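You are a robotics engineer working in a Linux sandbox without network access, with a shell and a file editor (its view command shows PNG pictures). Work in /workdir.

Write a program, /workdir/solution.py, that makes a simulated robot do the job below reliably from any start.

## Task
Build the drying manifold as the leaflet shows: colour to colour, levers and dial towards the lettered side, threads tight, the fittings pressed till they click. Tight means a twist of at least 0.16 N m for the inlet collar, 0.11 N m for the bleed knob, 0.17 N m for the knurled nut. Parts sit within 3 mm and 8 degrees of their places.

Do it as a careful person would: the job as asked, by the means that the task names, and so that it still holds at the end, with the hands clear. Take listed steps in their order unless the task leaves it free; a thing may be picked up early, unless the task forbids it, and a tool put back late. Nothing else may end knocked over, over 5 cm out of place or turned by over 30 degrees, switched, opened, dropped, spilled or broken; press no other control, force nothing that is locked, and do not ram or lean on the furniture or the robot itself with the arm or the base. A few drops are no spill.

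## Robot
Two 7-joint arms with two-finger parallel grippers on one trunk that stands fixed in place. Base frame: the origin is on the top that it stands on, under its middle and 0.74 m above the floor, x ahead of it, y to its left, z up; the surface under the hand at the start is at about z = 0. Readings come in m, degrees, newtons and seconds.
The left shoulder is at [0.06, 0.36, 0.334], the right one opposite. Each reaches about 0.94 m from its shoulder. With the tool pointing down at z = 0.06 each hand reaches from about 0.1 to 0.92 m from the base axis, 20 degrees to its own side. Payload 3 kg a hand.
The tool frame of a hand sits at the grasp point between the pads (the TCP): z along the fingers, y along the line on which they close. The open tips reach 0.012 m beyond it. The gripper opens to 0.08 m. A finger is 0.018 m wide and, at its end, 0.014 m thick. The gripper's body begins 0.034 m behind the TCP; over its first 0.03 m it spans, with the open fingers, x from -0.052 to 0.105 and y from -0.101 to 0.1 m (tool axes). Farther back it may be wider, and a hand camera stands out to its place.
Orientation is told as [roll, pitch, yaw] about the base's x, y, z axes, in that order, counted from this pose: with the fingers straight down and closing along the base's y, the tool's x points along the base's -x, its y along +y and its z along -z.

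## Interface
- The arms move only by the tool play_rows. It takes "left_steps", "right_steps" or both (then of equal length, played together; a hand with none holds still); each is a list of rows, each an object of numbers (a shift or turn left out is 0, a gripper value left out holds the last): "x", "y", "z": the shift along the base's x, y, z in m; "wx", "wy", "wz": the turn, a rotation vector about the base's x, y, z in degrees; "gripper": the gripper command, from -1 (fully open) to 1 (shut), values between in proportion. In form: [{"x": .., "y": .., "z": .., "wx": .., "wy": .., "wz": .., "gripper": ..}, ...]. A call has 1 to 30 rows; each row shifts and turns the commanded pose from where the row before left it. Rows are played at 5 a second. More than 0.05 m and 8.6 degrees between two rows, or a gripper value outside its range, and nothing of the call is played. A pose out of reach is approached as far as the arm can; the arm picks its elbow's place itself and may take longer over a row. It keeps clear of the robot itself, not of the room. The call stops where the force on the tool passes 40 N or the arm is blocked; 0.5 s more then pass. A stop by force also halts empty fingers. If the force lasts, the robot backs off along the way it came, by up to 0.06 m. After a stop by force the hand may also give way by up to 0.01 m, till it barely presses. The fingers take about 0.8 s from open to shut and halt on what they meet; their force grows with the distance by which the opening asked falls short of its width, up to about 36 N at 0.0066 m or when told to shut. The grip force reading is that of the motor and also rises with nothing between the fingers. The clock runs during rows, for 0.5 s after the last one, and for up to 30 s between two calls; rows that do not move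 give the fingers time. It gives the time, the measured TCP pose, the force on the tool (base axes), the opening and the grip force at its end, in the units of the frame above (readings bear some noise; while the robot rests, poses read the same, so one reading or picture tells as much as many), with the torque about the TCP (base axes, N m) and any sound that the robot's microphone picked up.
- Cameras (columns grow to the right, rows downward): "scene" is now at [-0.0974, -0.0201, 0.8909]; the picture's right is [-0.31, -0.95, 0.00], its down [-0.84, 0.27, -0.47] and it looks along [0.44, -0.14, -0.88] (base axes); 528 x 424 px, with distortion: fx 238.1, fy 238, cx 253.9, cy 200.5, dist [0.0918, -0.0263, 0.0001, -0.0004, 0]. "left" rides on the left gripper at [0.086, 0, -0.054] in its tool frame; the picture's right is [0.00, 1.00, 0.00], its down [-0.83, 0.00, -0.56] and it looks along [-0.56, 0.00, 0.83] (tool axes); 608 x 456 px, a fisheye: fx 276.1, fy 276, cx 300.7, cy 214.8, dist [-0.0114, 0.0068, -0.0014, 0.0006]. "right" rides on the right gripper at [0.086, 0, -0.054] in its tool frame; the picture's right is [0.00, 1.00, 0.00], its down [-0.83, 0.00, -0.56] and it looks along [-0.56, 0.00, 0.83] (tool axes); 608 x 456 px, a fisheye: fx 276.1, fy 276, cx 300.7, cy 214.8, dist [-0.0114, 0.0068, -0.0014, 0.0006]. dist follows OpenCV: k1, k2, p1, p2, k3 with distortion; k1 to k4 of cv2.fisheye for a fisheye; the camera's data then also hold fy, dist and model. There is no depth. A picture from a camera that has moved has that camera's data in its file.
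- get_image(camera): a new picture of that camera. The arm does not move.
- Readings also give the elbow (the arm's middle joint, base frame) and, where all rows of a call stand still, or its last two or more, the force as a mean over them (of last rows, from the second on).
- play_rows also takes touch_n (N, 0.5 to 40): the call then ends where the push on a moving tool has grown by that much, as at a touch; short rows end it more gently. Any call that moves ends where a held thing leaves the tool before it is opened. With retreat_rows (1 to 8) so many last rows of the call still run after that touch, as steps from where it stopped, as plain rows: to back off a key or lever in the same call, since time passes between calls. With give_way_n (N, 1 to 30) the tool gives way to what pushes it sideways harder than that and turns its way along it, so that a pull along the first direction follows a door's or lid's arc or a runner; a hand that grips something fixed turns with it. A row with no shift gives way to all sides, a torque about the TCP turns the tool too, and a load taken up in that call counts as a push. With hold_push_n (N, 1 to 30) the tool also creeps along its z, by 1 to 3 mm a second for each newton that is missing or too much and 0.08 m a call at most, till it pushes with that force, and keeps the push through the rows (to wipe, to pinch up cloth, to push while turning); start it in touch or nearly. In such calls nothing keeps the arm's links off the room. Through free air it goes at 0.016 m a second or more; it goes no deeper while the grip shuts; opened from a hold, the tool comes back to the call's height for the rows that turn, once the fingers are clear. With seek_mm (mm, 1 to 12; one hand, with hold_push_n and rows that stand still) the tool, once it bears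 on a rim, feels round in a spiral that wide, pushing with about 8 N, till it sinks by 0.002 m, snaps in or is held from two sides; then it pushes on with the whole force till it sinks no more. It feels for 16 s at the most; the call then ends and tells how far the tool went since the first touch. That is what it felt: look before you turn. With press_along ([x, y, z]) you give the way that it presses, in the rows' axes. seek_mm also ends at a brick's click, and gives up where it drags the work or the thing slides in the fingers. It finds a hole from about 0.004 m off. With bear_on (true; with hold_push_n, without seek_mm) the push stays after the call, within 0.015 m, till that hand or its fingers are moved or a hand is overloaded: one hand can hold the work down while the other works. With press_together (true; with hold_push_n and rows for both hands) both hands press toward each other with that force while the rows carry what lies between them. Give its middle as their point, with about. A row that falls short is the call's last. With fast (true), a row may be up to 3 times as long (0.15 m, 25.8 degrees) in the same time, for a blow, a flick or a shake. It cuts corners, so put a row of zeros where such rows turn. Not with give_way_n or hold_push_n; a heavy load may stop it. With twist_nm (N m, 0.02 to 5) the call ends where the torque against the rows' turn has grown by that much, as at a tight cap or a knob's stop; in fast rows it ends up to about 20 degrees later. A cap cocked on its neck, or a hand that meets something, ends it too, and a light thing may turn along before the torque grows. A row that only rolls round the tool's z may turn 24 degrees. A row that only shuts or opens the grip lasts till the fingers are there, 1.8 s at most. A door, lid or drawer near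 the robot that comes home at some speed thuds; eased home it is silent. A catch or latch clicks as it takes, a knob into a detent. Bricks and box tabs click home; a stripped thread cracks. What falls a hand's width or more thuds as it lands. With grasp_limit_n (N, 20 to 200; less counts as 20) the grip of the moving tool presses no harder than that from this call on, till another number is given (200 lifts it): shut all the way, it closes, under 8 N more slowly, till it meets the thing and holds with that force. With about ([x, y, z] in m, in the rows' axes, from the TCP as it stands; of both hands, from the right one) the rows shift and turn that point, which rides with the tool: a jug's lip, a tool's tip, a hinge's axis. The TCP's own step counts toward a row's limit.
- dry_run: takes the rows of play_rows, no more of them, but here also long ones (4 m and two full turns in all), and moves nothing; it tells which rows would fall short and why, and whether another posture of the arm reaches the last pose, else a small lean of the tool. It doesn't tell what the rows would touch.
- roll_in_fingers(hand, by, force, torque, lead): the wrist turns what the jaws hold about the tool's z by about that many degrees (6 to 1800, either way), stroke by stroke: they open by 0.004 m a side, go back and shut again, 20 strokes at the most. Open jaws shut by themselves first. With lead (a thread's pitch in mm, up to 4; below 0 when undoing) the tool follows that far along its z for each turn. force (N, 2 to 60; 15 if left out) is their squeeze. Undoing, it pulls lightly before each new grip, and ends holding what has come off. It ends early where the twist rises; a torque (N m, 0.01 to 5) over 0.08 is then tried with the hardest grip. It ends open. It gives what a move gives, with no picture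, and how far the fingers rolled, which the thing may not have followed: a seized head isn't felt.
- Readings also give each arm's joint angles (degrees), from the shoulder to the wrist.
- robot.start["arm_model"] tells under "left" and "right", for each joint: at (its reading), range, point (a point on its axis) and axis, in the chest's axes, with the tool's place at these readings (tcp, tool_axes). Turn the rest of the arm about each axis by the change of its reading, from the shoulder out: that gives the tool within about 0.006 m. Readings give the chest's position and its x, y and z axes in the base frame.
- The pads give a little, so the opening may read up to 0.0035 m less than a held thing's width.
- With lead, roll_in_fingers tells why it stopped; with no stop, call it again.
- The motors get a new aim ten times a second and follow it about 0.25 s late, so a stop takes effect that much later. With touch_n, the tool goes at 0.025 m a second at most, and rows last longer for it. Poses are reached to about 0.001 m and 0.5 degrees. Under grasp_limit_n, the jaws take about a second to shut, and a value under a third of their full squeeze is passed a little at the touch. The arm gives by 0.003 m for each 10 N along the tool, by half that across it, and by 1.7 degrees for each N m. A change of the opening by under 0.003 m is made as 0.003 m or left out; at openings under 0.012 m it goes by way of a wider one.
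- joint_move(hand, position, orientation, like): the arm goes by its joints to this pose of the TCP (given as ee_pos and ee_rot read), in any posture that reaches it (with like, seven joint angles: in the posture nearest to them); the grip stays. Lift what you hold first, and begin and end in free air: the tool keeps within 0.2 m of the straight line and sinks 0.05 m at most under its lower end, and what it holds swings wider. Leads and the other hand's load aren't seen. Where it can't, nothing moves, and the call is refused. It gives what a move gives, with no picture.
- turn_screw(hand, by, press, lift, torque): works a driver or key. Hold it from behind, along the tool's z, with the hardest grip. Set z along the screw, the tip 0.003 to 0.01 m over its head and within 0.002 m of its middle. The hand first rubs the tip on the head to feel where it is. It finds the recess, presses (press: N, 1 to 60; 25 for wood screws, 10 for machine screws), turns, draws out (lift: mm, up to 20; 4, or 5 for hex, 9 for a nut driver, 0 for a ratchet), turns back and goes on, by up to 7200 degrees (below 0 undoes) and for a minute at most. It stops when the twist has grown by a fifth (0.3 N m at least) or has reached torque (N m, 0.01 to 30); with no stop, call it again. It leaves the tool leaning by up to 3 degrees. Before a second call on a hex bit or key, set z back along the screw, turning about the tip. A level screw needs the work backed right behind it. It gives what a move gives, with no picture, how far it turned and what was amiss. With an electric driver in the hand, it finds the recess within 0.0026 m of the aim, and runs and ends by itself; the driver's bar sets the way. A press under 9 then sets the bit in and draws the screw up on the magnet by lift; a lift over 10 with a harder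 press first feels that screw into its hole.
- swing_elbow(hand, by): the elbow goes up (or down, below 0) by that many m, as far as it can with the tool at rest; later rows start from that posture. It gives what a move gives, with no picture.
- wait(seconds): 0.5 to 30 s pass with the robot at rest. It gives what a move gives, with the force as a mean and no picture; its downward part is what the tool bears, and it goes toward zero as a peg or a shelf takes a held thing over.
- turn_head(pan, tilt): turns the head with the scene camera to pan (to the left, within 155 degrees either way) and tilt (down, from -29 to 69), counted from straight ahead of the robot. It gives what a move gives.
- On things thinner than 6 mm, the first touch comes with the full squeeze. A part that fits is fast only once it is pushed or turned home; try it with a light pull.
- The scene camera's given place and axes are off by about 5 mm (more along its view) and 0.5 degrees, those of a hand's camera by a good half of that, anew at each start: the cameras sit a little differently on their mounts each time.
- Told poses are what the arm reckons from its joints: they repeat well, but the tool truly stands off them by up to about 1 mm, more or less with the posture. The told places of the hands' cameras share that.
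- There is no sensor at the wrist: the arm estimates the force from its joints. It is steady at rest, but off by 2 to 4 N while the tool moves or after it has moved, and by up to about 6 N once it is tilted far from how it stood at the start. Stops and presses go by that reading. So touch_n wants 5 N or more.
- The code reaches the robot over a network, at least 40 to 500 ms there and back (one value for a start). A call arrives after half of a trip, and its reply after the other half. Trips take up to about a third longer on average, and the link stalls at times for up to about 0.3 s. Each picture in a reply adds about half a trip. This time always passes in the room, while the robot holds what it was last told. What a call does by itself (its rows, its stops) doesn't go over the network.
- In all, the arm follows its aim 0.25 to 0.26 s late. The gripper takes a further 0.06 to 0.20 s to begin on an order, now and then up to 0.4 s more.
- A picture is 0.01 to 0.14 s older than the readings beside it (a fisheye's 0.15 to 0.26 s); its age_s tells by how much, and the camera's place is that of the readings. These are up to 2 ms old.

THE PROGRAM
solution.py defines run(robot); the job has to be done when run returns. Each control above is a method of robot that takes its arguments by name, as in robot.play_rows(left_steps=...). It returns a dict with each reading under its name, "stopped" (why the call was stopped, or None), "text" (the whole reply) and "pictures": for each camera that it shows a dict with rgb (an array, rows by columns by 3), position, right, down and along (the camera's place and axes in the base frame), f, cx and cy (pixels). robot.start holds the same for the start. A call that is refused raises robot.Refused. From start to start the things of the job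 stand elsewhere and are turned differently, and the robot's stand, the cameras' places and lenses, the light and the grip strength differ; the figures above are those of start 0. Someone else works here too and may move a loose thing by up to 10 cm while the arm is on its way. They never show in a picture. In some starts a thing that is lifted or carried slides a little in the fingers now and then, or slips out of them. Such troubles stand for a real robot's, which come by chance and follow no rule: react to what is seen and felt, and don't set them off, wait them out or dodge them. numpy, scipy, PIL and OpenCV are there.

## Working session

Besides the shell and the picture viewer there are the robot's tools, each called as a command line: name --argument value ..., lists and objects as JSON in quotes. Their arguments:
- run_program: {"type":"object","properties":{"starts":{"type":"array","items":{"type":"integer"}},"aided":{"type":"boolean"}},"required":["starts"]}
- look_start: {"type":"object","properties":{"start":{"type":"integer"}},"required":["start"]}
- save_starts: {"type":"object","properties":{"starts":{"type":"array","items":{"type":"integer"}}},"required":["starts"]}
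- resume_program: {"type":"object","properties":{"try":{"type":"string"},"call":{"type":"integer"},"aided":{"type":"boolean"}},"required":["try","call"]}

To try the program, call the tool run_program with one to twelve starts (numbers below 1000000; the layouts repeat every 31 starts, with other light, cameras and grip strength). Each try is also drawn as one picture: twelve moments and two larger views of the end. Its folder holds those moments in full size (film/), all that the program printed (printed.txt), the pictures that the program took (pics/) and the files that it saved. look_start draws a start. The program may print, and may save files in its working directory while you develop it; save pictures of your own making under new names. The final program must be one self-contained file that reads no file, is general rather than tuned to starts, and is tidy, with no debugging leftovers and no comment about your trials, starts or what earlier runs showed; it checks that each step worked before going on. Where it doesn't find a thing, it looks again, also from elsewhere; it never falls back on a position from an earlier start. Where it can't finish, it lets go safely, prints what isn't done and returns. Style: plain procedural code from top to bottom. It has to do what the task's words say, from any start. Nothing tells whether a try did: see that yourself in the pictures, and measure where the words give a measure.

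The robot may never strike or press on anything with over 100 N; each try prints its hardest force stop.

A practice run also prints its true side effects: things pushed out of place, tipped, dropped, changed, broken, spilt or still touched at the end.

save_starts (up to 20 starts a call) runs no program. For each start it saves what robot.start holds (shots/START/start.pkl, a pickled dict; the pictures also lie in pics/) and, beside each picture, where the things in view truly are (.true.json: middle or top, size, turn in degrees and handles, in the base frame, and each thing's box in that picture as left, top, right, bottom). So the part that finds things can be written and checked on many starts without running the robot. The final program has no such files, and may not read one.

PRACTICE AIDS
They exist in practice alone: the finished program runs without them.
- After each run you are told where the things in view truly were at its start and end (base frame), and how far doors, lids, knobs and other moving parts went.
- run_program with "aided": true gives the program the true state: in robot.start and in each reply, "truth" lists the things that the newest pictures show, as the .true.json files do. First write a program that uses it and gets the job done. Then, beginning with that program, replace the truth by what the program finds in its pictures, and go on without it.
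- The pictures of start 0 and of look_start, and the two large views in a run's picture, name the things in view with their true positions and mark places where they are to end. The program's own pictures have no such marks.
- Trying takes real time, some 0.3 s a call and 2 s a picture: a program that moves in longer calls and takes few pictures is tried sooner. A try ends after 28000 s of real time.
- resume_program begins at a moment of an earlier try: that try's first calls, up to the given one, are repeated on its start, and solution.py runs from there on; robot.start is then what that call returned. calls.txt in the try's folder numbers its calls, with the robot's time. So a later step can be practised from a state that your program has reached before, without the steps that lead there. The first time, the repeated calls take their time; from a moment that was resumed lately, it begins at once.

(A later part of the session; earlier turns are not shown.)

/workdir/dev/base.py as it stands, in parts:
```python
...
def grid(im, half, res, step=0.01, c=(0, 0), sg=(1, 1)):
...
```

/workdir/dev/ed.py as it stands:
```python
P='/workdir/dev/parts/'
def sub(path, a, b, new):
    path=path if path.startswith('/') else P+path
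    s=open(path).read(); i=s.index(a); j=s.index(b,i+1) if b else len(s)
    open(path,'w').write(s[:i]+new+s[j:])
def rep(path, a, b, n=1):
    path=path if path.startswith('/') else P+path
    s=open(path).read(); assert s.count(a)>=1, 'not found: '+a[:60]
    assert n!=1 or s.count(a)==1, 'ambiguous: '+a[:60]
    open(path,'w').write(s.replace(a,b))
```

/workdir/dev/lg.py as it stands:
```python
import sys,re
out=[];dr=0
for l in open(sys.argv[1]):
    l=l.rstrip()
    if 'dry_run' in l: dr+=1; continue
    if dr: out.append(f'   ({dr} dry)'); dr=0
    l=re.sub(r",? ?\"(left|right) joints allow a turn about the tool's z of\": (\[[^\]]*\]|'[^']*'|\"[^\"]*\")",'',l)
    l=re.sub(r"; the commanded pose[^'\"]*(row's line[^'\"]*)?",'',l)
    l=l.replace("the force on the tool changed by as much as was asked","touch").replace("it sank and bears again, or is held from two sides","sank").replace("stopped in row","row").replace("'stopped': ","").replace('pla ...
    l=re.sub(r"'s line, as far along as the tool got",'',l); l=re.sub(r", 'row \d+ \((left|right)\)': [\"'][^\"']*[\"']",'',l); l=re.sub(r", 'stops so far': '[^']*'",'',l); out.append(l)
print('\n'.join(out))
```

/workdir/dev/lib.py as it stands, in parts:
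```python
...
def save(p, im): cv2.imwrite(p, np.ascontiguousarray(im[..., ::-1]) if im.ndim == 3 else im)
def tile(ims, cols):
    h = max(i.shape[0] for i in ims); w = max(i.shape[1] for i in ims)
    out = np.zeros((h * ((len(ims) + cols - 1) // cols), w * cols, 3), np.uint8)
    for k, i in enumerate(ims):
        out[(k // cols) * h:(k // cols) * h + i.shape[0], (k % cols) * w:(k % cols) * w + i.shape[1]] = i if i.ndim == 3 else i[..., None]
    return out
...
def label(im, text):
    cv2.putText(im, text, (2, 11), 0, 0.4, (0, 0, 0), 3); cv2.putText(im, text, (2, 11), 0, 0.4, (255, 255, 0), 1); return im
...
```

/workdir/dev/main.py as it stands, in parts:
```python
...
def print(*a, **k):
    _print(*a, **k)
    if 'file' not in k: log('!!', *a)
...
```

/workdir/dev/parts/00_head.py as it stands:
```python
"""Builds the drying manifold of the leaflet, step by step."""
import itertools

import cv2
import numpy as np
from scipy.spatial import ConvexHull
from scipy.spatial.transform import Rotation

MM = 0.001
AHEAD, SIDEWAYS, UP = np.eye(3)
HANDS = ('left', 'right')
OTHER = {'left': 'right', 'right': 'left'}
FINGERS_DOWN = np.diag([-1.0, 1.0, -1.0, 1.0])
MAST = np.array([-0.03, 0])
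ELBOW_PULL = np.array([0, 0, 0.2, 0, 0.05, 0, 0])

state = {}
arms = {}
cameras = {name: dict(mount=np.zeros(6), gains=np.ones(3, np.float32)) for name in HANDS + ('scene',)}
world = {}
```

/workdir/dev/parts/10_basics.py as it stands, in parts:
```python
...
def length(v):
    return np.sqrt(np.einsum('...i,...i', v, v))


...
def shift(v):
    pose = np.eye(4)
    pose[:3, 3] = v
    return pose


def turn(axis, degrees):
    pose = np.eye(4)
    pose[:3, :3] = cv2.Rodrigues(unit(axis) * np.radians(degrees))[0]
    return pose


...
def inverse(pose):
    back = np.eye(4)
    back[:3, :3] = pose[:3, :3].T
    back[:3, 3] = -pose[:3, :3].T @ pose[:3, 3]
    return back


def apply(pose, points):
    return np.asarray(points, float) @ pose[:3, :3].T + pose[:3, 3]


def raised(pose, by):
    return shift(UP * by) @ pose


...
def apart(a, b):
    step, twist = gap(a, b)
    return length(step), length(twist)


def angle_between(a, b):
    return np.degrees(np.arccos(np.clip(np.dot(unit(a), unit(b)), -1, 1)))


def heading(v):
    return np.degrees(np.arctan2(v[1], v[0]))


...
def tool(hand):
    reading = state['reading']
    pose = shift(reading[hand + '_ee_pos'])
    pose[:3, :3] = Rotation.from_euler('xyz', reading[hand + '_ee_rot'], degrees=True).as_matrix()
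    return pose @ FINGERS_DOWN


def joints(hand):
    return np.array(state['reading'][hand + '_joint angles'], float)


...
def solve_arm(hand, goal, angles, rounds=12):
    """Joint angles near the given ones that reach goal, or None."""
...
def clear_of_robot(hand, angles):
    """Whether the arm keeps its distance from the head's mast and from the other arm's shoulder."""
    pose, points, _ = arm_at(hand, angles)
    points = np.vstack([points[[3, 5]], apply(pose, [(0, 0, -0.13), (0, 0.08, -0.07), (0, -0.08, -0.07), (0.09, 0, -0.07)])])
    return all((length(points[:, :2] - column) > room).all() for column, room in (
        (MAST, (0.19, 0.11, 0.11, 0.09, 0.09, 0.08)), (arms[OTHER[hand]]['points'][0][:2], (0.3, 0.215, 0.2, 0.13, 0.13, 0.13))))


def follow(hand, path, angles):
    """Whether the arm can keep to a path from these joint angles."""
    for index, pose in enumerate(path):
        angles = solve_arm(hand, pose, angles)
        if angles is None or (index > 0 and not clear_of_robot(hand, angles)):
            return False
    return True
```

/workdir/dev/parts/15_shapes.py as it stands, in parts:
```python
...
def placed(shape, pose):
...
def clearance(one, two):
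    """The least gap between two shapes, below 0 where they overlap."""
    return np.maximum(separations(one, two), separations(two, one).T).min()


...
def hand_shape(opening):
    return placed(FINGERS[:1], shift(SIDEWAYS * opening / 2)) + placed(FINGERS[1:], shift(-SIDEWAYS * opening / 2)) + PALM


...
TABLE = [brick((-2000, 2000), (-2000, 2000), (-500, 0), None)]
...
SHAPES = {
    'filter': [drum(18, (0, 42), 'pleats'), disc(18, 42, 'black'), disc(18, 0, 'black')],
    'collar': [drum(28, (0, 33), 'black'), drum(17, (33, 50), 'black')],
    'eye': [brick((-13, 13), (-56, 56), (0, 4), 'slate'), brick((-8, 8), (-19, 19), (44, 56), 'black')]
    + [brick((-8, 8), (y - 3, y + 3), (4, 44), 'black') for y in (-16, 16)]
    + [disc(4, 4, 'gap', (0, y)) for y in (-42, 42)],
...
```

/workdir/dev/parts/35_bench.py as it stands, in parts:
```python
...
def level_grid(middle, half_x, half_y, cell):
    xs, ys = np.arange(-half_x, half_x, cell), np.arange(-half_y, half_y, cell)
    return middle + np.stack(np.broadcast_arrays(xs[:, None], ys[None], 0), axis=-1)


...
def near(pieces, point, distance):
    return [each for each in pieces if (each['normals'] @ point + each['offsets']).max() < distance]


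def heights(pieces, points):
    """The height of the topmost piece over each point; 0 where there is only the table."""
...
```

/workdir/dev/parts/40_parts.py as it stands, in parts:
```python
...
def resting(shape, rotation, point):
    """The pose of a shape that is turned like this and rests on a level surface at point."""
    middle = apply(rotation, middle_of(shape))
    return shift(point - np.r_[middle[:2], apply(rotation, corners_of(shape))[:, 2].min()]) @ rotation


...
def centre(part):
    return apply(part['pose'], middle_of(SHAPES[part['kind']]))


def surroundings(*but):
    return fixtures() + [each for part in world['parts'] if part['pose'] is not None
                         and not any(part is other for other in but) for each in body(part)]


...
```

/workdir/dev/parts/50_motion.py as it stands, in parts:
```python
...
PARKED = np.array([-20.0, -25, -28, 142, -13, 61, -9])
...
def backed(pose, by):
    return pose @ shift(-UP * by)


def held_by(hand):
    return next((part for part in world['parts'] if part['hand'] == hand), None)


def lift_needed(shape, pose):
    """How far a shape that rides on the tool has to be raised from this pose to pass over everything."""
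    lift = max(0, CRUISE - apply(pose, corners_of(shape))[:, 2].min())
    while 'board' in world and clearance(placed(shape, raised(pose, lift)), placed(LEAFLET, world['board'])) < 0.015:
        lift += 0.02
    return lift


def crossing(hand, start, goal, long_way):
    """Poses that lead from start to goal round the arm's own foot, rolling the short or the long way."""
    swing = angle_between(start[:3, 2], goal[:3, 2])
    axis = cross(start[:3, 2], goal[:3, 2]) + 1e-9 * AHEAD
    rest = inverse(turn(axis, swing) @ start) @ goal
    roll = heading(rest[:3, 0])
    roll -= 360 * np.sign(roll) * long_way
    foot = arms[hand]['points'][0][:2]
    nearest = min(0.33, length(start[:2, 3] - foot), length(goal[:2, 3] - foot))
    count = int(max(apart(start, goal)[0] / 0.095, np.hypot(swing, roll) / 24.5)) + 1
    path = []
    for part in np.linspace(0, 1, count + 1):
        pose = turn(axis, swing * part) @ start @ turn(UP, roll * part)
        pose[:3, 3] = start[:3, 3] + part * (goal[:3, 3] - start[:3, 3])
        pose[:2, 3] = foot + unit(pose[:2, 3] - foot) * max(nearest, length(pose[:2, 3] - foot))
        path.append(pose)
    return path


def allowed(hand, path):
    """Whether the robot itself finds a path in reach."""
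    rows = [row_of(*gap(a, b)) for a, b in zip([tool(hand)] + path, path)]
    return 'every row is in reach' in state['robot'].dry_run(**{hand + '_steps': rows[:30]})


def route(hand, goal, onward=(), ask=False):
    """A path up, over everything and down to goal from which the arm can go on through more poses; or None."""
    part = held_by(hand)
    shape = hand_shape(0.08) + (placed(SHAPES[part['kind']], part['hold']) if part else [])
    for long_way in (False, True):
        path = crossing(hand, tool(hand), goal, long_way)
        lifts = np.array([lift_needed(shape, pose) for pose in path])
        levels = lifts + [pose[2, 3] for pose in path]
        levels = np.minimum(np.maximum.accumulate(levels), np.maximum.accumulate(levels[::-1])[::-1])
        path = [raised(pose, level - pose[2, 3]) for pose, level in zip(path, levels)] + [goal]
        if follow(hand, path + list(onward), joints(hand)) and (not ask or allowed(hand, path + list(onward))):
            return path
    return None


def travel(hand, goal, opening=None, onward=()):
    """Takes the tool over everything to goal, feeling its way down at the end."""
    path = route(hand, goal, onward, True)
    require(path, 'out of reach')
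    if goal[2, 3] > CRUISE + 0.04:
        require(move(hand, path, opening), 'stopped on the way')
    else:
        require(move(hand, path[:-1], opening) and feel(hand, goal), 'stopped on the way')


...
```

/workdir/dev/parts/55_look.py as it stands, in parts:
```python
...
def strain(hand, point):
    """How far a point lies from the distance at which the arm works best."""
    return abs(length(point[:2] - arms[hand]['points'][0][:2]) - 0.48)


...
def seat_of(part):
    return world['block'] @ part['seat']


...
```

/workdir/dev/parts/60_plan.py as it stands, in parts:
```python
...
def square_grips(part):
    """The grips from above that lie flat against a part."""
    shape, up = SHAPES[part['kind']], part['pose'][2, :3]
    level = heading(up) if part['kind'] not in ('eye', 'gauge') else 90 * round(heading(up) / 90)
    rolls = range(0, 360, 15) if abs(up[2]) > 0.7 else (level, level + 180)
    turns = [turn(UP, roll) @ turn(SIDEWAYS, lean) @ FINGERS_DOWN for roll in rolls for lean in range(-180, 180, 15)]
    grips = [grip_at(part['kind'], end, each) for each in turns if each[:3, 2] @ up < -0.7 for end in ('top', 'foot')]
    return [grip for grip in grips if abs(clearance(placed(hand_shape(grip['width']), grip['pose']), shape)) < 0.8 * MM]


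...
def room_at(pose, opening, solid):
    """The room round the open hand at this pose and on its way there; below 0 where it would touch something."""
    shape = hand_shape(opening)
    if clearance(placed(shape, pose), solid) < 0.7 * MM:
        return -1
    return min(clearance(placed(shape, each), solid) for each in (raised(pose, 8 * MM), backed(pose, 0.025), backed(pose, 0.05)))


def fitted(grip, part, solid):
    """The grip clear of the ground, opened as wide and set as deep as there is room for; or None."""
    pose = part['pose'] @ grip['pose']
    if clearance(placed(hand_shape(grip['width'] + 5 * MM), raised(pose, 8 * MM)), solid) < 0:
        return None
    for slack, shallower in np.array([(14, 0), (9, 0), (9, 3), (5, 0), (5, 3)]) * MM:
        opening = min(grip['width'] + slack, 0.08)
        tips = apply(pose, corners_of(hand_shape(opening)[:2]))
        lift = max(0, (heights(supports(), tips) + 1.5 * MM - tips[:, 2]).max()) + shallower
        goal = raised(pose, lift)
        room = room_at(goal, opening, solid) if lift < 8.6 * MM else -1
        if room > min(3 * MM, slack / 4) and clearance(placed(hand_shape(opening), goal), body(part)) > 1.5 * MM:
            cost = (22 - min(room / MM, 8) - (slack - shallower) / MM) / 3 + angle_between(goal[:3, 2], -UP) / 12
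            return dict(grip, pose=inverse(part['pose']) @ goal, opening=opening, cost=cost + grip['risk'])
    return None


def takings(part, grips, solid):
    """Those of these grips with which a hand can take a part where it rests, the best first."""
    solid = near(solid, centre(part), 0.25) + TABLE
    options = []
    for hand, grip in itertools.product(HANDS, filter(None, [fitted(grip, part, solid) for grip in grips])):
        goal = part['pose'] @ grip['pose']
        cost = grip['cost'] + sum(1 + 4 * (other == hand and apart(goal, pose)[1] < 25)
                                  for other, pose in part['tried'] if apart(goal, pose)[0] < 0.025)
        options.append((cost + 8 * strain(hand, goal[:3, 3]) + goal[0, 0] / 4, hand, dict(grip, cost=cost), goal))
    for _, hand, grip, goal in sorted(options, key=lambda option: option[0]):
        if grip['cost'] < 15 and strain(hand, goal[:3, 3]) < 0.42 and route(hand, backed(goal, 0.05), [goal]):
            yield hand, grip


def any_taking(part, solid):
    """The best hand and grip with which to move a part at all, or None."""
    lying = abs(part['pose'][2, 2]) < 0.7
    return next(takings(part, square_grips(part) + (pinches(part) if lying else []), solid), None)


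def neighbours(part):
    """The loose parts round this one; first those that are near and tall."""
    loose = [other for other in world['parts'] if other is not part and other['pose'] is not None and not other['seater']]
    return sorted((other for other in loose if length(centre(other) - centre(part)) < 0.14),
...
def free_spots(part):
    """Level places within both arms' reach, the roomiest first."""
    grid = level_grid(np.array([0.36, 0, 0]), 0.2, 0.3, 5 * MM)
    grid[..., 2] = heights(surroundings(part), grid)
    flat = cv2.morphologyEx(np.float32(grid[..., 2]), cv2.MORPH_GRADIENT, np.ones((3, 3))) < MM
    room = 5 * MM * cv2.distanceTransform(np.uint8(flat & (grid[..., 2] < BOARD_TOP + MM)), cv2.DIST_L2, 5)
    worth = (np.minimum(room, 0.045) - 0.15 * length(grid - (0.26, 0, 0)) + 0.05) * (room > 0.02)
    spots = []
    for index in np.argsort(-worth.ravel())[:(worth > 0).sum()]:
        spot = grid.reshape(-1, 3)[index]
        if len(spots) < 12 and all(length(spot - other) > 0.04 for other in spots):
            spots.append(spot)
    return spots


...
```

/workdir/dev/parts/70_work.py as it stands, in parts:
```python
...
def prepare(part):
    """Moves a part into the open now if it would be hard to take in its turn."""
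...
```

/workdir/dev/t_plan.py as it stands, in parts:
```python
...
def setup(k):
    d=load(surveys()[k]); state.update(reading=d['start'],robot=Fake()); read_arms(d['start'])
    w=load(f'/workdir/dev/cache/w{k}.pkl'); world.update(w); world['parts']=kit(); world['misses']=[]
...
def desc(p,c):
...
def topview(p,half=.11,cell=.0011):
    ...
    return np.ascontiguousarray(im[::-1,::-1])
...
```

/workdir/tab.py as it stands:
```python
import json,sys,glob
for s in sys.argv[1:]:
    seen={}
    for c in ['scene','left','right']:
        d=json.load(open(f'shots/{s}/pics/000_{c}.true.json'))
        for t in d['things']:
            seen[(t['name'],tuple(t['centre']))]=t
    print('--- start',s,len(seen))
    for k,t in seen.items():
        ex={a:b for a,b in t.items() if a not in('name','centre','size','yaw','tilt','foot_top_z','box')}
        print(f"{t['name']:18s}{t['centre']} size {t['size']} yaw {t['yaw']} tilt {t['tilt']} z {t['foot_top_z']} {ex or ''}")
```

```bash
cd /workdir && python - <<'EOF'
exec(open('/workdir/dev/ed.py').read())
rep('00_head.py', "import itertools\n", "import heapq\nimport itertools\n")
sub('60_plan.py', "def takings", "def any_taking", '''def takings(part, grips, solid):
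    """Those of these grips with which a hand can take a part where it rests, the best first."""
    solid = near(solid, centre(part), 0.25) + TABLE
    strains = {hand: strain(hand, centre(part)) for hand in HANDS}
    queue = sorted((grip['risk'] + angle_between(grip['pose'][:3, 2], -part['pose'][2, :3]) / 12, index, '', grip)
                   for index, grip in enumerate(grips))
    while queue:
        cost, index, hand, grip = heapq.heappop(queue)
        if hand:
            if route(hand, backed(part['pose'] @ grip['pose'], 0.05), [part['pose'] @ grip['pose']]):
                yield hand, grip
            continue
        grip = fitted(grip, part, solid)
        for hand in HANDS if grip else ():
            goal = part['pose'] @ grip['pose']
            total = cost + grip['cost'] + sum(1 + 4 * (other == hand and apart(goal, pose)[1] < 25)
                                              for other, pose in part['tried'] if apart(goal, pose)[0] < 0.025)
            rank = total + 8 * (strains[hand] - min(strains.values())) + (1 + goal[0, 0]) / 4
            if total < 15 and strains[hand] < 0.42:
                heapq.heappush(queue, (rank, index, hand, dict(grip, cost=total)))


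''')
rep('60_plan.py', """            cost = (22 - min(room / MM, 8) - (slack - shallower) / MM) / 3 + angle_between(goal[:3, 2], -UP) / 12
            return dict(grip, pose=inverse(part['pose']) @ goal, opening=opening, cost=cost + grip['risk'])""", """            cost = (22 - min(room / MM, 8) - (slack - shallower) / MM) / 3
            return dict(grip, pose=inverse(part['pose']) @ goal, opening=opening, cost=cost)""")
EOF
export OMP_NUM_THREADS=1 OPENBLAS_NUM_THREADS=1
cat > /tmp/p.py <<'EOF'
exec(open('/workdir/dev/t_plan.py').read().split("if __name__")[0])
setup(6); P=world['parts']
for p in P[:2]: p.update(pose=seat_of(p),seater='left')
p=P[2]
for h,g in itertools.islice(takings(p,square_grips(p),surroundings(p)),8): print(desc(p,(h,g)),g['cost'],heading((p['pose']@g['pose'])[:3,0]))
h,g=any_taking(p,surroundings(p)); hold=inverse(g['pose']); rot=shift(-p['pose'][:3,3])@p['pose']; shape=SHAPES['eye']; solid=surroundings(p)+TABLE
for spot in free_spots(p):
    r=[]
    for yaw in (0, 90, -90, 180, 45, -45, 135, -135):
        pose=resting(shape,turn(UP,yaw)@rot,spot); goal=pose@inverse(hold)
        r.append((round(room_at(raised(goal,MM),0.08,solid)*1000),round(1000*clearance(placed(shape,raised(pose,0.012)),solid)),int(bool(route(h,raised(goal,0.04),[goal],True)))))
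    print(spot,r)
g=level_grid(np.array([.38,-.1,0]),.3,.5,.002); save('/tmp/a.png',np.ascontiguousarray(cv2.applyColorMap(np.uint8(np.clip(heights(surroundings(),g)*2500,0,255)),cv2.COLORMAP_JET)[::-1,::-1,::-1]))
EOF
python /tmp/p.py
```

```text
lf0/14 9.55025109927102e-06 128.04278747903365
lf0/14 9.55025109927102e-06 38.04278747912365
lt15/14 1.2500000265016553 173.04278787158
lf15/14 1.2499998779368193 -96.95721243563877
lf15/14 1.2499998779368193 83.04278756418122
lt15/14 1.2500000265016553 -6.9572121282399895
lt30/14 2.500000026481302 173.04278832490544
rt30/14 2.500000026481302 173.04278832490544
[0.26 0.09 0.  ] [(-1000, -1, 1), (15, 3, 1), (9, 3, 1), (-1000, -1, 1), (16, -1, 1), (-1000, 3, 1), (-1000, 3, 0), (10, -1, 1)]
[0.22 0.09 0.  ] [(-1000, 12, 1), (15, 3, 1), (13, 3, 1), (-1000, 12, 1), (16, 6, 1), (-1000, 3, 1), (-1000, 3, 0), (16, 6, 1)]
[0.18 0.09 0.  ] [(25, 12, 0), (16, 3, 0), (16, 3, 0), (25, 12, 0), (16, 12, 0), (25, 3, 0), (25, 3, 0), (16, 12, 0)]
[0.24 0.12 0.  ] [(-1000, 12, 0), (18, 12, 0), (17, 12, 0), (-1000, 12, 0), (16, 12, 0), (-1000, 12, 0), (-1000, 12, 0), (9, 12, 0)]
[0.28 0.   0.01] [(9, -8, 1), (9, -7, 1), (9, -7, 1), (9, -8, 1), (-1000, -4, 1), (-1000, -4, 1), (-1000, -4, 0), (-1000, -4, 1)]
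[ 0.24 -0.12  0.01] [(7, 12, 1), (25, 1, 1), (25, 1, 1), (7, 12, 1), (11, -1, 1), (9, 12, 1), (9, 12, 1), (11, -1, 1)]
[0.2  0.12 0.  ] [(15, 12, 0), (24, 12, 0), (22, 12, 0), (15, 12, 0), (16, 12, 0), (6, 12, 0), (6, 12, 0), (16, 12, 0)]
[ 0.27 -0.14  0.01] [(9, 12, 1), (22, 5, 1), (22, 5, 1), (9, 12, 1), (10, -4, 1), (11, 12, 1), (11, 12, 1), (10, -4, 1)]
[0.26 0.16 0.  ] [(3, -8, 0), (-1000, 12, 0), (-1000, 12, 0), (3, -8, 0), (12, -2, 0), (-1000, 5, 0), (-1000, 5, 0), (-1000, -2, 0)]
[0.16 0.12 0.  ] [(25, 12, 0), (25, 12, 0), (25, 12, 0), (25, 12, 0), (25, 12, 0), (25, 12, 0), (25, 12, 0), (25, 12, 0)]
[0.22 0.16 0.  ] [(25, 12, 0), (18, 12, 0), (18, 12, 0), (25, 12, 0), (25, 12, 0), (-1000, 12, 0), (-1000, 12, 0), (11, 12, 0)]
[ 0.24 -0.16  0.01] [(25, 12, 1), (25, 12, 1), (25, 12, 1), (25, 12, 1), (25, 12, 1), (25, 12, 1), (25, 12, 1), (25, 12, 1)]
```

```bash
cd /workdir && python - <<'EOF'
exec(open('/workdir/dev/ed.py').read())
rep('60_plan.py', """    level = heading(up) if part['kind'] not in ('eye', 'gauge') else 90 * round(heading(up) / 90)
    rolls = range(0, 360, 15) if abs(up[2]) > 0.7 else (level, level + 180)
""", """    rolls = range(0, 360, 15) if abs(up[2]) > 0.7 else (heading(up), heading(up) + 180)
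    if part['kind'] in ('eye', 'gauge'):
        rolls = range(0, 360, 90)
""")
rep('60_plan.py', """ * (room > 0.02)
    spots = []""", """ * (room > 0.02)
    for hand in HANDS:
        worth *= length(grid[..., :2] - arms[hand]['points'][0][:2]) > 0.29
    spots = []""")
rep('60_plan.py', "if len(spots) < 12 and all(length(spot - other) > 0.04", "if len(spots) < 20 and all(length(spot - other) > 0.035")
EOF
export OMP_NUM_THREADS=1 OPENBLAS_NUM_THREADS=1; timeout 570 python dev/t_plan.py 6 17 19 20 22 25 27 28 29 14 13 0
```

```text
17: [col lt0] <push sto> <push bluval> <push greval> [redtai ra8] [blutai rt0] [yeltai ra5] | [eye lt2] [sto la6] [redval la3] [bluval la5] [yelval la3] [greval lt4] [gretai rt1] 64s
19: [greval la8] [yeltai rt2] <push redtai> <push redtai> [redtai ra4] [gretai ra7] | [sto la3] [bluval la3] 38s
6: <push sto> [fil lt0] [col lt0] [sto ra9] <push yeltai> <push yeltai> [blutai rt1] [gau rf0] [gretai ra7] | [eye lt1] [nut rt2] [nut rt4] [sto rt1] [bluval rf0] [yelval lf0] [greval lt5] **yeltai STUCK** 123s
22: | [eye rt4] [nut lt3] [nut lt2] [redval ra3] [yelval la3] [greval lt3] [redtai rt1] [blutai ra5] [gretai rt1] 26s
20: [sto la6] [kno rt0] <push gretai> | [col lt1] [nut lt4] [gau ra4] [redval ra5] [bluval la5] [yelval la3] [greval lt3] [redtai ra5] [gretai ra9] [blutai ra6] [yeltai ra3] 48s
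25: [sto ra3] [greval la12] | [eye rf2] [nut lt1] [sto ra4] [bluval la4] [blutai ra4] [yeltai rt0] [gretai rt1] 40s
27: [nut lt1] **nut STUCK** [sto la7] [redtai ra7] [yeltai ra5] | [eye rf4] **nut STUCK** [kno ra6] [gau rf2] [sto ra5] [yelval la3] [gretai rt1] 82s
28: [nut rt3] **nut STUCK** | [fil la6] **nut STUCK** [gau ra4] [sto rf1] [yelval la6] [redtai rt2] [blutai rt1] [gretai rf1] 61s
29: [sto ra3] <push bluval> [greval lt3] [redtai ra9] | [kno rt1] [gau ra4] [sto ra3] [sto rt0] [redval la3] [bluval lf1] [gretai rt1] 31s
13: [redtai ra5] [yeltai rf1] | [nut lt1] [nut rt2] [sto la6] [blutai ra5] [gretai ra5] 33s
14: [redval rt0] [yelval rt0] [sto la9] [col lt0] [sto la8] [greval la7] | [sto la4] [blutai rt2] [gretai rt1] 76s
0: [sto la9] <push greval> | [nut lt1] [nut lt0] [kno rt1] [gau ra6] [sto rf1] [redval ra3] [yelval la3] [greval lf1] [redtai rt4] [blutai ra4] [yeltai rt2] [gretai rt0] 36s
```

View /tmp/a.png

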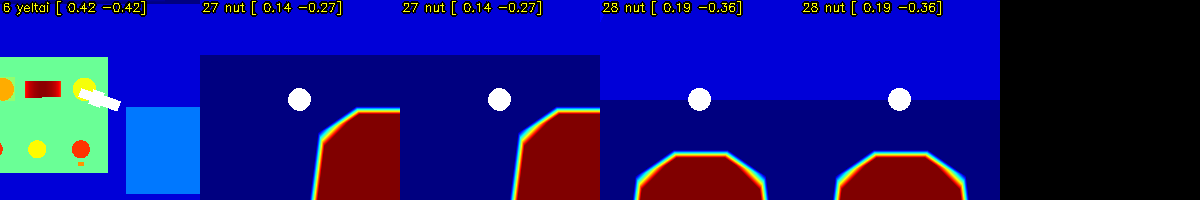

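```bash
cd /workdir && for k in 27 28 6 13 20 22; do python tab.py $k | grep -E "start|nut|eye" | cut -c1-110; done
```

```text
--- start 27 16
hanging eye       [0.2, -0.452, 0.037] size [0.112, 0.026, 0.056] yaw -133.0 tilt 0 z [0.009, 0.065] 
knurled nut       [0.142, -0.267, 0.01] size [0.025, 0.025, 0.019] yaw 35.0 tilt 180 z [0.0, 0.019] 
knurled nut       [0.233, -0.273, 0.019] size [0.025, 0.025, 0.019] yaw -173.0 tilt 0 z [0.009, 0.028] 
--- start 28 16
hanging eye       [0.265, -0.229, 0.037] size [0.112, 0.026, 0.056] yaw 152.0 tilt 0 z [0.009, 0.065] 
knurled nut       [0.216, -0.49, 0.019] size [0.025, 0.025, 0.019] yaw -122.0 tilt 0 z [0.009, 0.028] 
knurled nut       [0.19, -0.359, 0.019] size [0.025, 0.025, 0.019] yaw 57.0 tilt 0 z [0.009, 0.028] 
--- start 6 16
hanging eye       [0.266, -0.346, 0.037] size [0.112, 0.026, 0.056] yaw 173.0 tilt 0 z [0.009, 0.065] 
knurled nut       [0.241, -0.503, 0.019] size [0.025, 0.025, 0.019] yaw -15.0 tilt 0 z [0.009, 0.028] 
knurled nut       [0.144, -0.435, 0.01] size [0.025, 0.025, 0.019] yaw 110.0 tilt 0 z [0.0, 0.019] 
--- start 13 16
hanging eye       [0.258, -0.28, 0.037] size [0.112, 0.026, 0.056] yaw -90.0 tilt 0 z [0.009, 0.065] 
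knurled nut       [0.202, -0.497, 0.019] size [0.025, 0.025, 0.019] yaw -175.0 tilt 0 z [0.009, 0.028] 
knurled nut       [0.251, -0.405, 0.019] size [0.025, 0.025, 0.019] yaw -75.0 tilt 0 z [0.009, 0.028] 
--- start 20 16
hanging eye       [0.258, -0.18, 0.037] size [0.112, 0.026, 0.056] yaw -90.0 tilt 0 z [0.009, 0.065] 
knurled nut       [0.153, -0.129, 0.01] size [0.025, 0.025, 0.019] yaw 39.0 tilt 180 z [0.0, 0.019] 
knurled nut       [0.2, -0.402, 0.019] size [0.025, 0.025, 0.019] yaw 50.0 tilt 0 z [0.009, 0.028] 
--- start 22 16
hanging eye       [0.192, -0.456, 0.037] size [0.112, 0.026, 0.056] yaw -86.0 tilt 0 z [0.009, 0.065] 
knurled nut       [0.179, -0.261, 0.01] size [0.025, 0.025, 0.019] yaw -15.0 tilt 7 z [-0.001, 0.022] 
knurled nut       [0.218, -0.332, 0.019] size [0.025, 0.025, 0.019] yaw -92.0 tilt 0 z [0.009, 0.028] 
```

```bash
cd /workdir && export OMP_NUM_THREADS=1 OPENBLAS_NUM_THREADS=1
cat > /tmp/p.py <<'EOF'
exec(open('/workdir/dev/t_plan.py').read().split("if __name__")[0])
for k,xy in ((28,(.19,-.359)),(27,(.142,-.267))):
    setup(k); P=world['parts']
    p=min(P[3:5],key=lambda p:length(centre(p)[:2]-xy)); print(k,centre(p),p['pose'][2,2])
    for o in P[:3]: o['pose']=None
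    solid=surroundings(p)+TABLE
    G=[g for g in (fitted(g,p,solid) for g in square_grips(p)) if g]; print(len(G),len(square_grips(p)))
    for g in G:
        goal=p['pose']@g['pose']; lean=angle_between(goal[:3,2],-UP); r=''
        for h in HANDS:
            q=None
            for q0 in (PARKED,PARKED+[0,0,0,0,0,0,120],PARKED-[0,0,0,0,0,0,120]):
                q=solve_arm(h,goal,q0,60)
                if q is not None: break
            r+=f" {h[0]}:"+('noik' if q is None else 'clear' if clear_of_robot(h,q) else 'coll')+('R' if route(h,backed(goal,.05),[goal]) else '')
        if 'clear' in r or (lean>20 and 'coll' in r and heading(-goal[:3,2])%30<15): print(g['end'],f"lean {lean:.0f} from {heading(-goal[:3,2]):.0f} x {goal[2,0]:.1f}",r)
EOF
python /tmp/p.py
```

```text
28 [ 0.19 -0.36  0.02] 0.9992688365063733
29 148
top lean 32 from 14 x 0.5  l:coll r:noik
top lean 31 from 43 x 0.5  l:coll r:noik
top lean 45 from 59 x 0.7  l:coll r:clear
top lean 2 from -19 x -0.0  l:coll r:clear
top lean 32 from 14 x -0.5  l:coll r:noik
top lean 16 from 25 x -0.3  l:coll r:clear
top lean 31 from 43 x -0.5  l:coll r:noik
27 [ 0.14 -0.27  0.01] -1.0
23 336
foot lean 30 from 6 x -0.5  l:coll r:noik
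foot lean 30 from 96 x 0.5  l:coll r:noik
foot lean 45 from 96 x 0.7  l:coll r:clear
foot lean 45 from 81 x 0.7  l:coll r:clear
foot lean 45 from 66 x 0.7  l:coll r:clear
foot lean 45 from 51 x 0.7  l:coll r:clear
foot lean 45 from 36 x 0.7  l:coll r:clear
foot lean 45 from 21 x 0.7  l:coll r:clear
foot lean 30 from 6 x 0.5  l:coll r:noik
foot lean 45 from 6 x 0.7  l:coll r:clear
foot lean 30 from 96 x -0.5  l:coll r:noik
foot lean 30 from 66 x -0.5  l:coll r:noik
foot lean 30 from 36 x -0.5  l:coll r:noik
```

```bash
cd /workdir && export OMP_NUM_THREADS=1 OPENBLAS_NUM_THREADS=1 && python - <<'EOF'
exec(open('/workdir/dev/ed.py').read())
sub('50_motion.py', "def route", "def travel", '''def route(hand, goal, onward=(), ask=False):
    """A path up, over everything and down to goal from which the arm can go on through more poses; or None.

    Close to the arm's own foot the tool comes and goes along its own axis."""
    part = held_by(hand)
    shape = hand_shape(0.08) + (placed(SHAPES[part['kind']], part['hold']) if part else [])
    start, end = (backed(pose, 0.1 * (length(pose[:2, 3] - arms[hand]['points'][0][:2]) < 0.22)) for pose in (tool(hand), goal))
    for long_way in (False, True):
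        path = crossing(hand, start, end, long_way)
        lifts = np.array([lift_needed(shape, pose) for pose in path])
        levels = lifts + [pose[2, 3] for pose in path]
        levels = np.minimum(np.maximum.accumulate(levels), np.maximum.accumulate(levels[::-1])[::-1])
        path = [raised(pose, level - pose[2, 3]) for pose, level in zip(path, levels)] + [goal]
        if follow(hand, path + list(onward), joints(hand)) and (not ask or allowed(hand, path + list(onward))):
            return path
    return None


''')
EOF
python /tmp/p.py | grep clear
```

```text
top lean 45 from 59 x 0.7  l:coll r:clear
top lean 2 from -19 x -0.0  l:coll r:clear
top lean 16 from 25 x -0.3  l:coll r:clear
foot lean 45 from 96 x 0.7  l:coll r:clear
foot lean 45 from 81 x 0.7  l:coll r:clear
foot lean 45 from 66 x 0.7  l:coll r:clear
foot lean 45 from 51 x 0.7  l:coll r:clear
foot lean 45 from 36 x 0.7  l:coll r:clearR
foot lean 45 from 21 x 0.7  l:coll r:clearR
foot lean 45 from 6 x 0.7  l:coll r:clear
```

```bash
cd /workdir && export OMP_NUM_THREADS=1 OPENBLAS_NUM_THREADS=1 && sed -i 's/each\[:3, 2\] @ up < -0.7 for/each[:3, 2] @ up < -0.66 for/' dev/parts/60_plan.py && cat >> /tmp/p.py <<'EOF'
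        if 'r:clear' in r and 'R' not in r and lean>40 and heading(-goal[:3,2])%45<15:
            for lw in (0,1):
                path=crossing('right',tool('right'),backed(goal,.15),lw)+[backed(goal,.05),goal]; q=joints('right')
                for i,pp in enumerate(path):
                    q2=solve_arm('right',pp,q)
                    if q2 is None or not clear_of_robot('right',q2): print('    fail',lw,i,len(path),q2 is None,q.round(),pp[:3,3]); break
                    q=q2
                else: print('   ok',lw,q.round())
print(arms['right']['limits'])
EOF
python /tmp/p.py | grep -v noik
```

```text
28 [ 0.19 -0.36  0.02] 0.9992688365063733
37 168
top lean 47 from 0 x 0.7  l:coll r:clearR
top lean 47 from 15 x 0.7  l:coll r:clearR
top lean 46 from 29 x 0.7  l:coll r:clearR
top lean 46 from 44 x 0.7  l:coll r:clearR
top lean 45 from 59 x 0.7  l:coll r:clear
    fail 0 3 8 True [-22. -44.  -2. 170. -23.  58. -17.] [ 0.28 -0.43  0.21]
    fail 1 6 15 True [-44. -48.  26. 171.  -0.  55. 115.] [ 0.29 -0.47  0.23]
top lean 2 from -19 x -0.0  l:coll r:clear
top lean 16 from 25 x -0.3  l:coll r:clear
27 [ 0.14 -0.27  0.01] -1.0
23 336
foot lean 45 from 96 x 0.7  l:coll r:clear
    fail 0 2 10 True [-29. -39. -15. 160. -17.  55. -20.] [ 0.27 -0.53  0.27]
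    fail 1 3 13 True [-40. -45.  -1. 167.  -9.  52.  41.] [ 0.27 -0.52  0.27]
foot lean 45 from 81 x 0.7  l:coll r:clear
foot lean 45 from 66 x 0.7  l:coll r:clear
foot lean 45 from 51 x 0.7  l:coll r:clear
    fail 0 3 9 True [-23. -45.  -2. 169. -18.  62. -13.] [ 0.28 -0.44  0.23]
    fail 1 5 15 True [-41. -47.  17. 169.  -3.  59.  95.] [ 0.28 -0.47  0.25]
foot lean 45 from 36 x 0.7  l:coll r:clearR
foot lean 45 from 21 x 0.7  l:coll r:clearR
foot lean 45 from 6 x 0.7  l:coll r:clear
    fail 0 7 8 True [ 11.   3.  15. 171.  17.  51.   4.] [ 0.14 -0.27  0.03]
    fail 1 6 17 True [-47. -35.  17. 160.  -0.  66. 112.] [ 0.29 -0.5   0.25]
[[-164.  -99. -164.    6. -164.  -33. -209.]
 [ 164.   99.  164.  174.  164.  179.  119.]]
```

```bash
cd /workdir && export OMP_NUM_THREADS=1 OPENBLAS_NUM_THREADS=1 && python - <<'EOF'
exec(open('/workdir/dev/ed.py').read())
rep('50_motion.py', """    nearest = min(0.33, length(start[:2, 3] - foot), length(goal[:2, 3] - foot))
""", "")
rep('50_motion.py', "max(nearest, length(pose[:2, 3] - foot))", "max(0.31 * (0 < part < 1), length(pose[:2, 3] - foot))")
EOF
python /tmp/p.py | grep -v noik | cut -c1-100; cat /tmp/t.py | head -30
```

```text
28 [ 0.19 -0.36  0.02] 0.9992688365063733
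37 168
top lean 47 from 0 x 0.7  l:coll r:clearR
top lean 47 from 15 x 0.7  l:coll r:clearR
top lean 46 from 29 x 0.7  l:coll r:clearR
top lean 46 from 44 x 0.7  l:coll r:clearR
top lean 45 from 59 x 0.7  l:coll r:clear
    fail 0 7 8 True [ 13.   2.  17. 172. -27.  52.  -7.] [ 0.19 -0.36  0.03]
    fail 1 6 15 True [-48. -40.  27. 166.  -3.  52. 117.] [ 0.34 -0.5   0.23]
top lean 2 from -19 x -0.0  l:coll r:clear
top lean 16 from 25 x -0.3  l:coll r:clear
27 [ 0.14 -0.27  0.01] -1.0
23 336
foot lean 45 from 96 x 0.7  l:coll r:clear
    fail 0 3 10 True [-27. -47.  -9. 170. -22.  50. -26.] [ 0.33 -0.51  0.25]
    fail 1 4 13 True [-42. -47.  10. 171.  -4.  46.  68.] [ 0.33 -0.52  0.25]
foot lean 45 from 81 x 0.7  l:coll r:clearR
foot lean 45 from 66 x 0.7  l:coll r:clearR
foot lean 45 from 51 x 0.7  l:coll r:clearR
foot lean 45 from 36 x 0.7  l:coll r:clearR
foot lean 45 from 21 x 0.7  l:coll r:clearR
foot lean 45 from 6 x 0.7  l:coll r:clear
    fail 0 7 8 True [ 10.   4.  16. 171.  17.  50.   4.] [ 0.14 -0.27  0.03]
    fail 1 6 17 True [-47. -31.  17. 158.  -1.  65. 113.] [ 0.33 -0.52  0.25]
[[-164.  -99. -164.    6. -164.  -33. -209.]
 [ 164.   99.  164.  174.  164.  179.  119.]]
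src=open('/workdir/dev/t_plan.py').read().split("if __name__")[0]; exec(src)
print(corners_of(hand_shape(0)[:2])*1000)
ims=[]
for k,kind in ((6,'yellow tail'),(6,'stopper'),(19,'green tail'),(19,'red tail'),(20,'blue tail'),(20,'green tail'),(0,'green valve'),(3,'stopper'),(29,'blue valve'),(17,'blue valve'),(17,'stopper')):
    setup(k); p=max((q for q in world['parts'] if q['kind']==kind),key=lambda q:centre(q)[0]); t0=time.time()
    im=topview(p,.08,.0005)
    try:
        h,s,st=pushing(p); c=centre(p); px=lambda q:(int(160-(q[1]-c[1])/.0005),int(160-(q[0]-c[0])/.0005))
        for f in placed(hand_shape(0)[:2],s):
            z=apply(inverse(s),f['corners'])[:,2]; cv2.polylines(im,[cv2.convexHull(np.int32([px(q) for q in f['corners'][z>0]]))],True,(255,0,255))
        cv2.arrowedLine(im,px(s[:3,3]),px(s[:3,3]+st),(255,0,0))
        print(k,kind,h,s[:3,3]*1000,angle_between(s[:3,2],-UP),time.time()-t0)
    except Setback as e: print(k,kind,e,time.time()-t0)
    ims.append(label(im,f'{k} {kind}'))
save('/tmp/a.png',tile(ims,4))
```

```bash
cd /workdir && export OMP_NUM_THREADS=1 OPENBLAS_NUM_THREADS=1 && cat > /tmp/t.py <<'EOF'
src=open('/workdir/dev/t_plan.py').read().split("if __name__")[0]; exec(src)
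ims=[]
def push(p,h,s,st):
    im=topview(p,.075,.0005); c=centre(p); px=lambda q:(int(150-(q[1]-c[1])/.0005),int(150-(q[0]-c[0])/.0005))
    for f in placed(hand_shape(0)[:2],s):
        z=apply(inverse(s),f['corners'])[:,2]; cv2.polylines(im,[cv2.convexHull(np.int32([px(q) for q in f['corners'][z>0]]))],True,(255,0,255))
    cv2.arrowedLine(im,px(s[:3,3]),px(s[:3,3]+st),(255,0,0)); ims.append(label(im,f"{K} {p['kind']} {h[0]} lean {angle_between(s[:3,2],-UP):.0f}"))
    p['pose']=shift(0.8*st)@p['pose']
def two(k):
    global K; K=k; setup(k); ims.clear()
    for p in world['parts']:
        try:
            if p['pose'] is not None: prepare(p)
        except Setback as e: print(k,p['kind'],e)
    return ims
save('/tmp/a.png',tile(sum(Pool(2).map(two,[6,17,19,20,0,29],1),[]),4))
EOF
python /tmp/t.py
```

```text
(no output)
```

View /tmp/a.png

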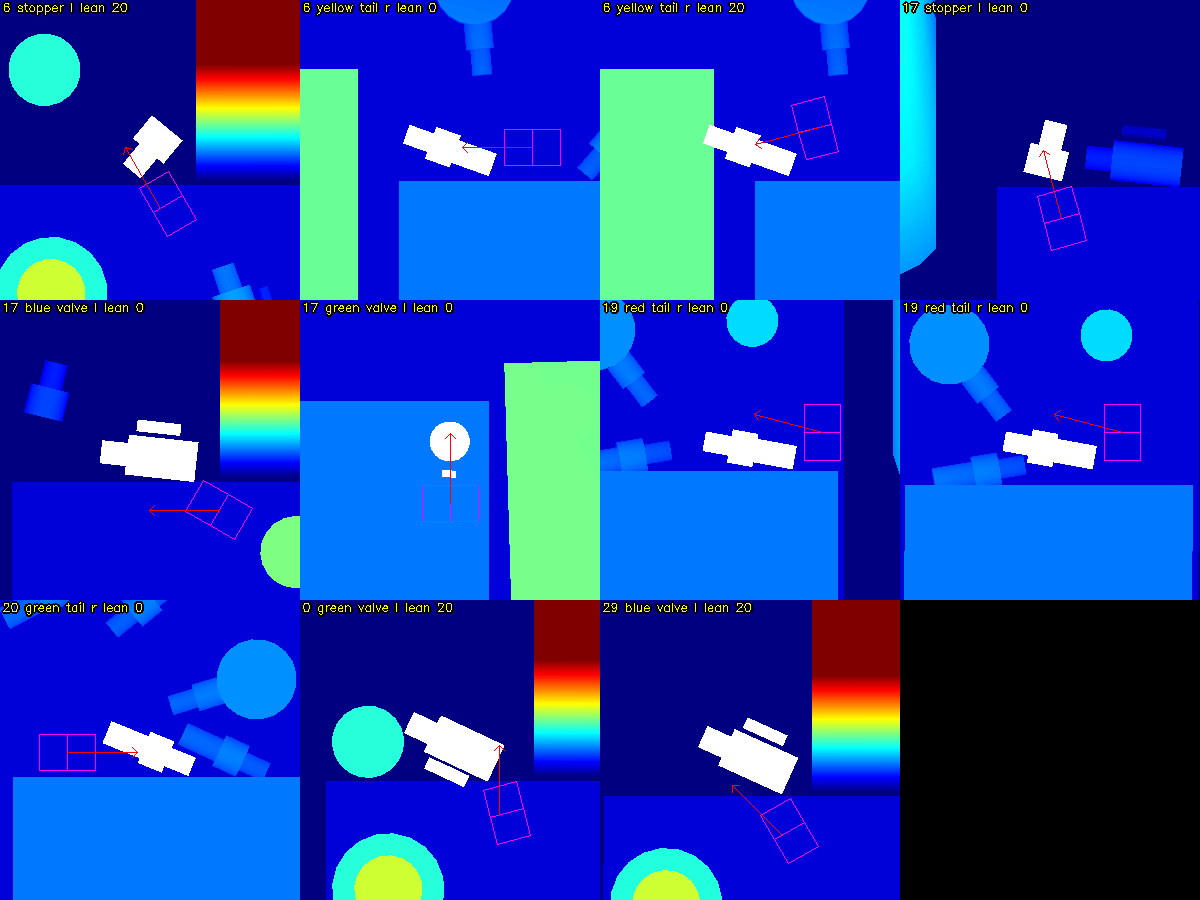

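```bash
cd /workdir && for k in 6 19 20; do python dev/lg.py runs/015_start$k/log.txt | grep -v "dry)" | cut -c1-210 | grep -A40 -m1 "tail" | head -24; echo; done
```

```text
yellow tail taking None
drag right [ 428.4 -465.2   37.9] yaw -165.00000000030005 lean 0.00011459665254114654 step [  9.1 -33.8   0. ]
   #32 pr r  {"row 2 (right): touch"} p[ 429.  -465.7   37.7] f[-1.3, -1.1, 0.3] w0.0
   #33 pr r {'hold_push_n': 5, 'press_along': [0, 0, -1]} {'row 5 (right): the force on the tool passed its limit at 40 N (the readings are from after the stop)'} p[ 432.4 -478.6   37.5] f[-0.6, -2.2, 0.9] w0.2
 confirm pic13 n2 0.77 at [ 434.1 -478.3   17.4] tilt 90
yellow tail taking 12.335354595788106
drag right [ 433.4 -468.2   37.9] yaw -165.00000000030005 lean 0.00011459665254114654 step [  9.1 -33.8   0. ]
   #56 pr r  {"row 2 (right): touch"} p[ 433.5 -468.2   37.5] f[-0.2, 0.1, -1.8] w0.0
   #57 pr r {'hold_push_n': 5, 'press_along': [0, 0, -1]} {'row 9 (right): the force on the tool passed its limit at 40 N (the readings are from after the stop)'} p[ 440.6 -495.2   38.1] f[1.5, 3.0, 4.2] w0.5
 confirm pic18 n2 0.72 at [ 438.7 -491.8   17.4] tilt 90
yellow tail taking 4.000009549721046

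red tail taking None
drag right [ 418.  -250.6   37.9] yaw -60.00000000015003 lean 0.00011459665254114654 step [30.3 17.5  0. ]
   #14 pr r  {"row 2 (right): touch"} p[ 418.1 -250.3   37.6] f[0.2, -0.2, 1.2] w0.0
   #15 pr r {'hold_push_n': 5, 'press_along': [0, 0, -1]} {'row 6 (right): the force on the tool passed its limit at 40 N (the readings are from after the stop)'} p[ 431.9 -242.3   37.9] f[-0.3, 0.7, 1.1] w0.0
 confirm pic7 n2 0.63 at [ 427.8 -247.4   17.4] tilt 90 err [-1.2 -0.4  0.4] true tilt 90
red tail taking None
drag right [ 422.4 -247.5   37.9] yaw -60.00000000015003 lean 0.00011459665254114654 step [30.3 17.5  0. ]
   #37 pr r  {"row 2 (right): touch"} p[ 423.5 -247.    37.6] f[1.8, 0.2, 1.9] w0.0
   #38 pr r {'hold_push_n': 5, 'press_along': [0, 0, -1]} {} p[ 453.9 -229.    33.1] f[0.5, -0.2, 0.6] w0.0
 confirm pic12 n2 0.62 at [ 432.4 -245.8   17.4] tilt 90 err [-0.6 -1.8  0.4] true tilt 90
red tail taking None
drag right [ 426.7 -245.8   37.9] yaw -60.00000000015003 lean 0.00011459665254114654 step [30.3 17.5  0. ]
   #59 pr r  {"row 2 (right): touch"} p[ 427.8 -245.7   37.8] f[-0.4, -0.6, 1.9] w0.0
   #60 pr r {'hold_push_n': 5, 'press_along': [0, 0, -1]} {'row 8 (right): the force on the tool passed its limit at 40 N (the readings are from after the stop)'} p[ 451.2 -232.3   38.4] f[-1.3, -1.3, 1.7] w3.4
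 confirm pic14 n2 0.58 at [ 419.8 -187.2   17.2] tilt 93
green tail taking 7.393298799944327
drag right [ 418.5 -183.9   38.1] yaw -165.00000000030005 lean 0.00011459665254114654 step [  9.1 -33.8   0. ]
   #73 pr r  {"row 2 (right): touch"} p[ 419.1 -184.2   37.7] f[1.0, -0.5, 2.2] w0.0
   #74 pr r {'hold_push_n': 5, 'press_along': [0, 0, -1]} {} p[ 428.  -218.2   37.9] f[-0.5, 0.1, 0.8] w0.0
 confirm pic19 n2 0.65 at [ 423.4 -188.8   17.4] tilt 90
green tail taking None
drag right [ 423.7 -185.3   37.9] yaw 179.99999999973 lean 0.00011459665254114654 step [ -0. -35.   0.]
   #95 pr r  {"row 2 (right): touch"} p[ 423.9 -185.6   38. ] f[-0.1, 0.8, 0.2] w0.0
   #96 pr r {'hold_push_n': 5, 'press_along': [0, 0, -1]} {'row 3 (right): the force on the tool passed its limit at 40 N (the readings are from after the stop)'} p[ 424.2 -189.8   37.9] f[-0.1, 0.1, -0.3] w3.0

blue tail taking None
drag right [ 419.7 -453.9   36.9] yaw -9.001540299484485e-11 lean 15.000000000412697 step [ -0. -35.   0.]
   #15 pr r  {"row 1 (right): touch"} p[ 419.2 -453.9   38.1] f[-1.9, -0.7, 0.5] w0.0
   #16 pr r {'hold_push_n': 5, 'press_along': [0, 0, -1]} {} p[ 419.6 -488.9   34. ] f[-2.1, 0.5, -0.7] w0.0
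 confirm pic7 n2 0.69 at [ 427.5 -460.1   17.4] tilt 90 err [-0.5  0.9  0.4] true tilt 90
blue tail taking None
drag right [ 429.1 -456.9   37.9] yaw 164.99999999976 lean 0.00011459665254114654 step [ -9.1 -33.8   0. ]
   #38 pr r  {"row 2 (right): touch"} p[ 430.2 -456.7   37.9] f[-1.9, 1.2, 0.6] w0.0
   #39 pr r {'hold_push_n': 5, 'press_along': [0, 0, -1]} {'row 3 (right): the force on the tool passed its limit at 40 N (the readings are from after the stop)'} p[ 428.9 -461.3   38. ] f[-2.4, 0.9, -0.8] w0.0
 confirm pic12 n2 0.73 at [ 427.4 -462.3   17.4] tilt 90 err [-0.6  0.7  0.4] true tilt 90
blue tail taking None
drag right [ 429.1 -459.    37.9] yaw 164.99999999976 lean 0.00011459665254114654 step [ -9.1 -33.8   0. ]
   #60 pr r  {"row 2 (right): touch"} p[ 429.5 -459.5   38. ] f[-2.1, -1.2, 0.3] w0.0
   #61 pr r {'hold_push_n': 5, 'press_along': [0, 0, -1]} {'row 3 (right): the force on the tool passed its limit at 40 N (the readings are from after the stop)'} p[ 428.3 -463.1   38. ] f[-1.4, 0.0, 0.3] w0.0
```

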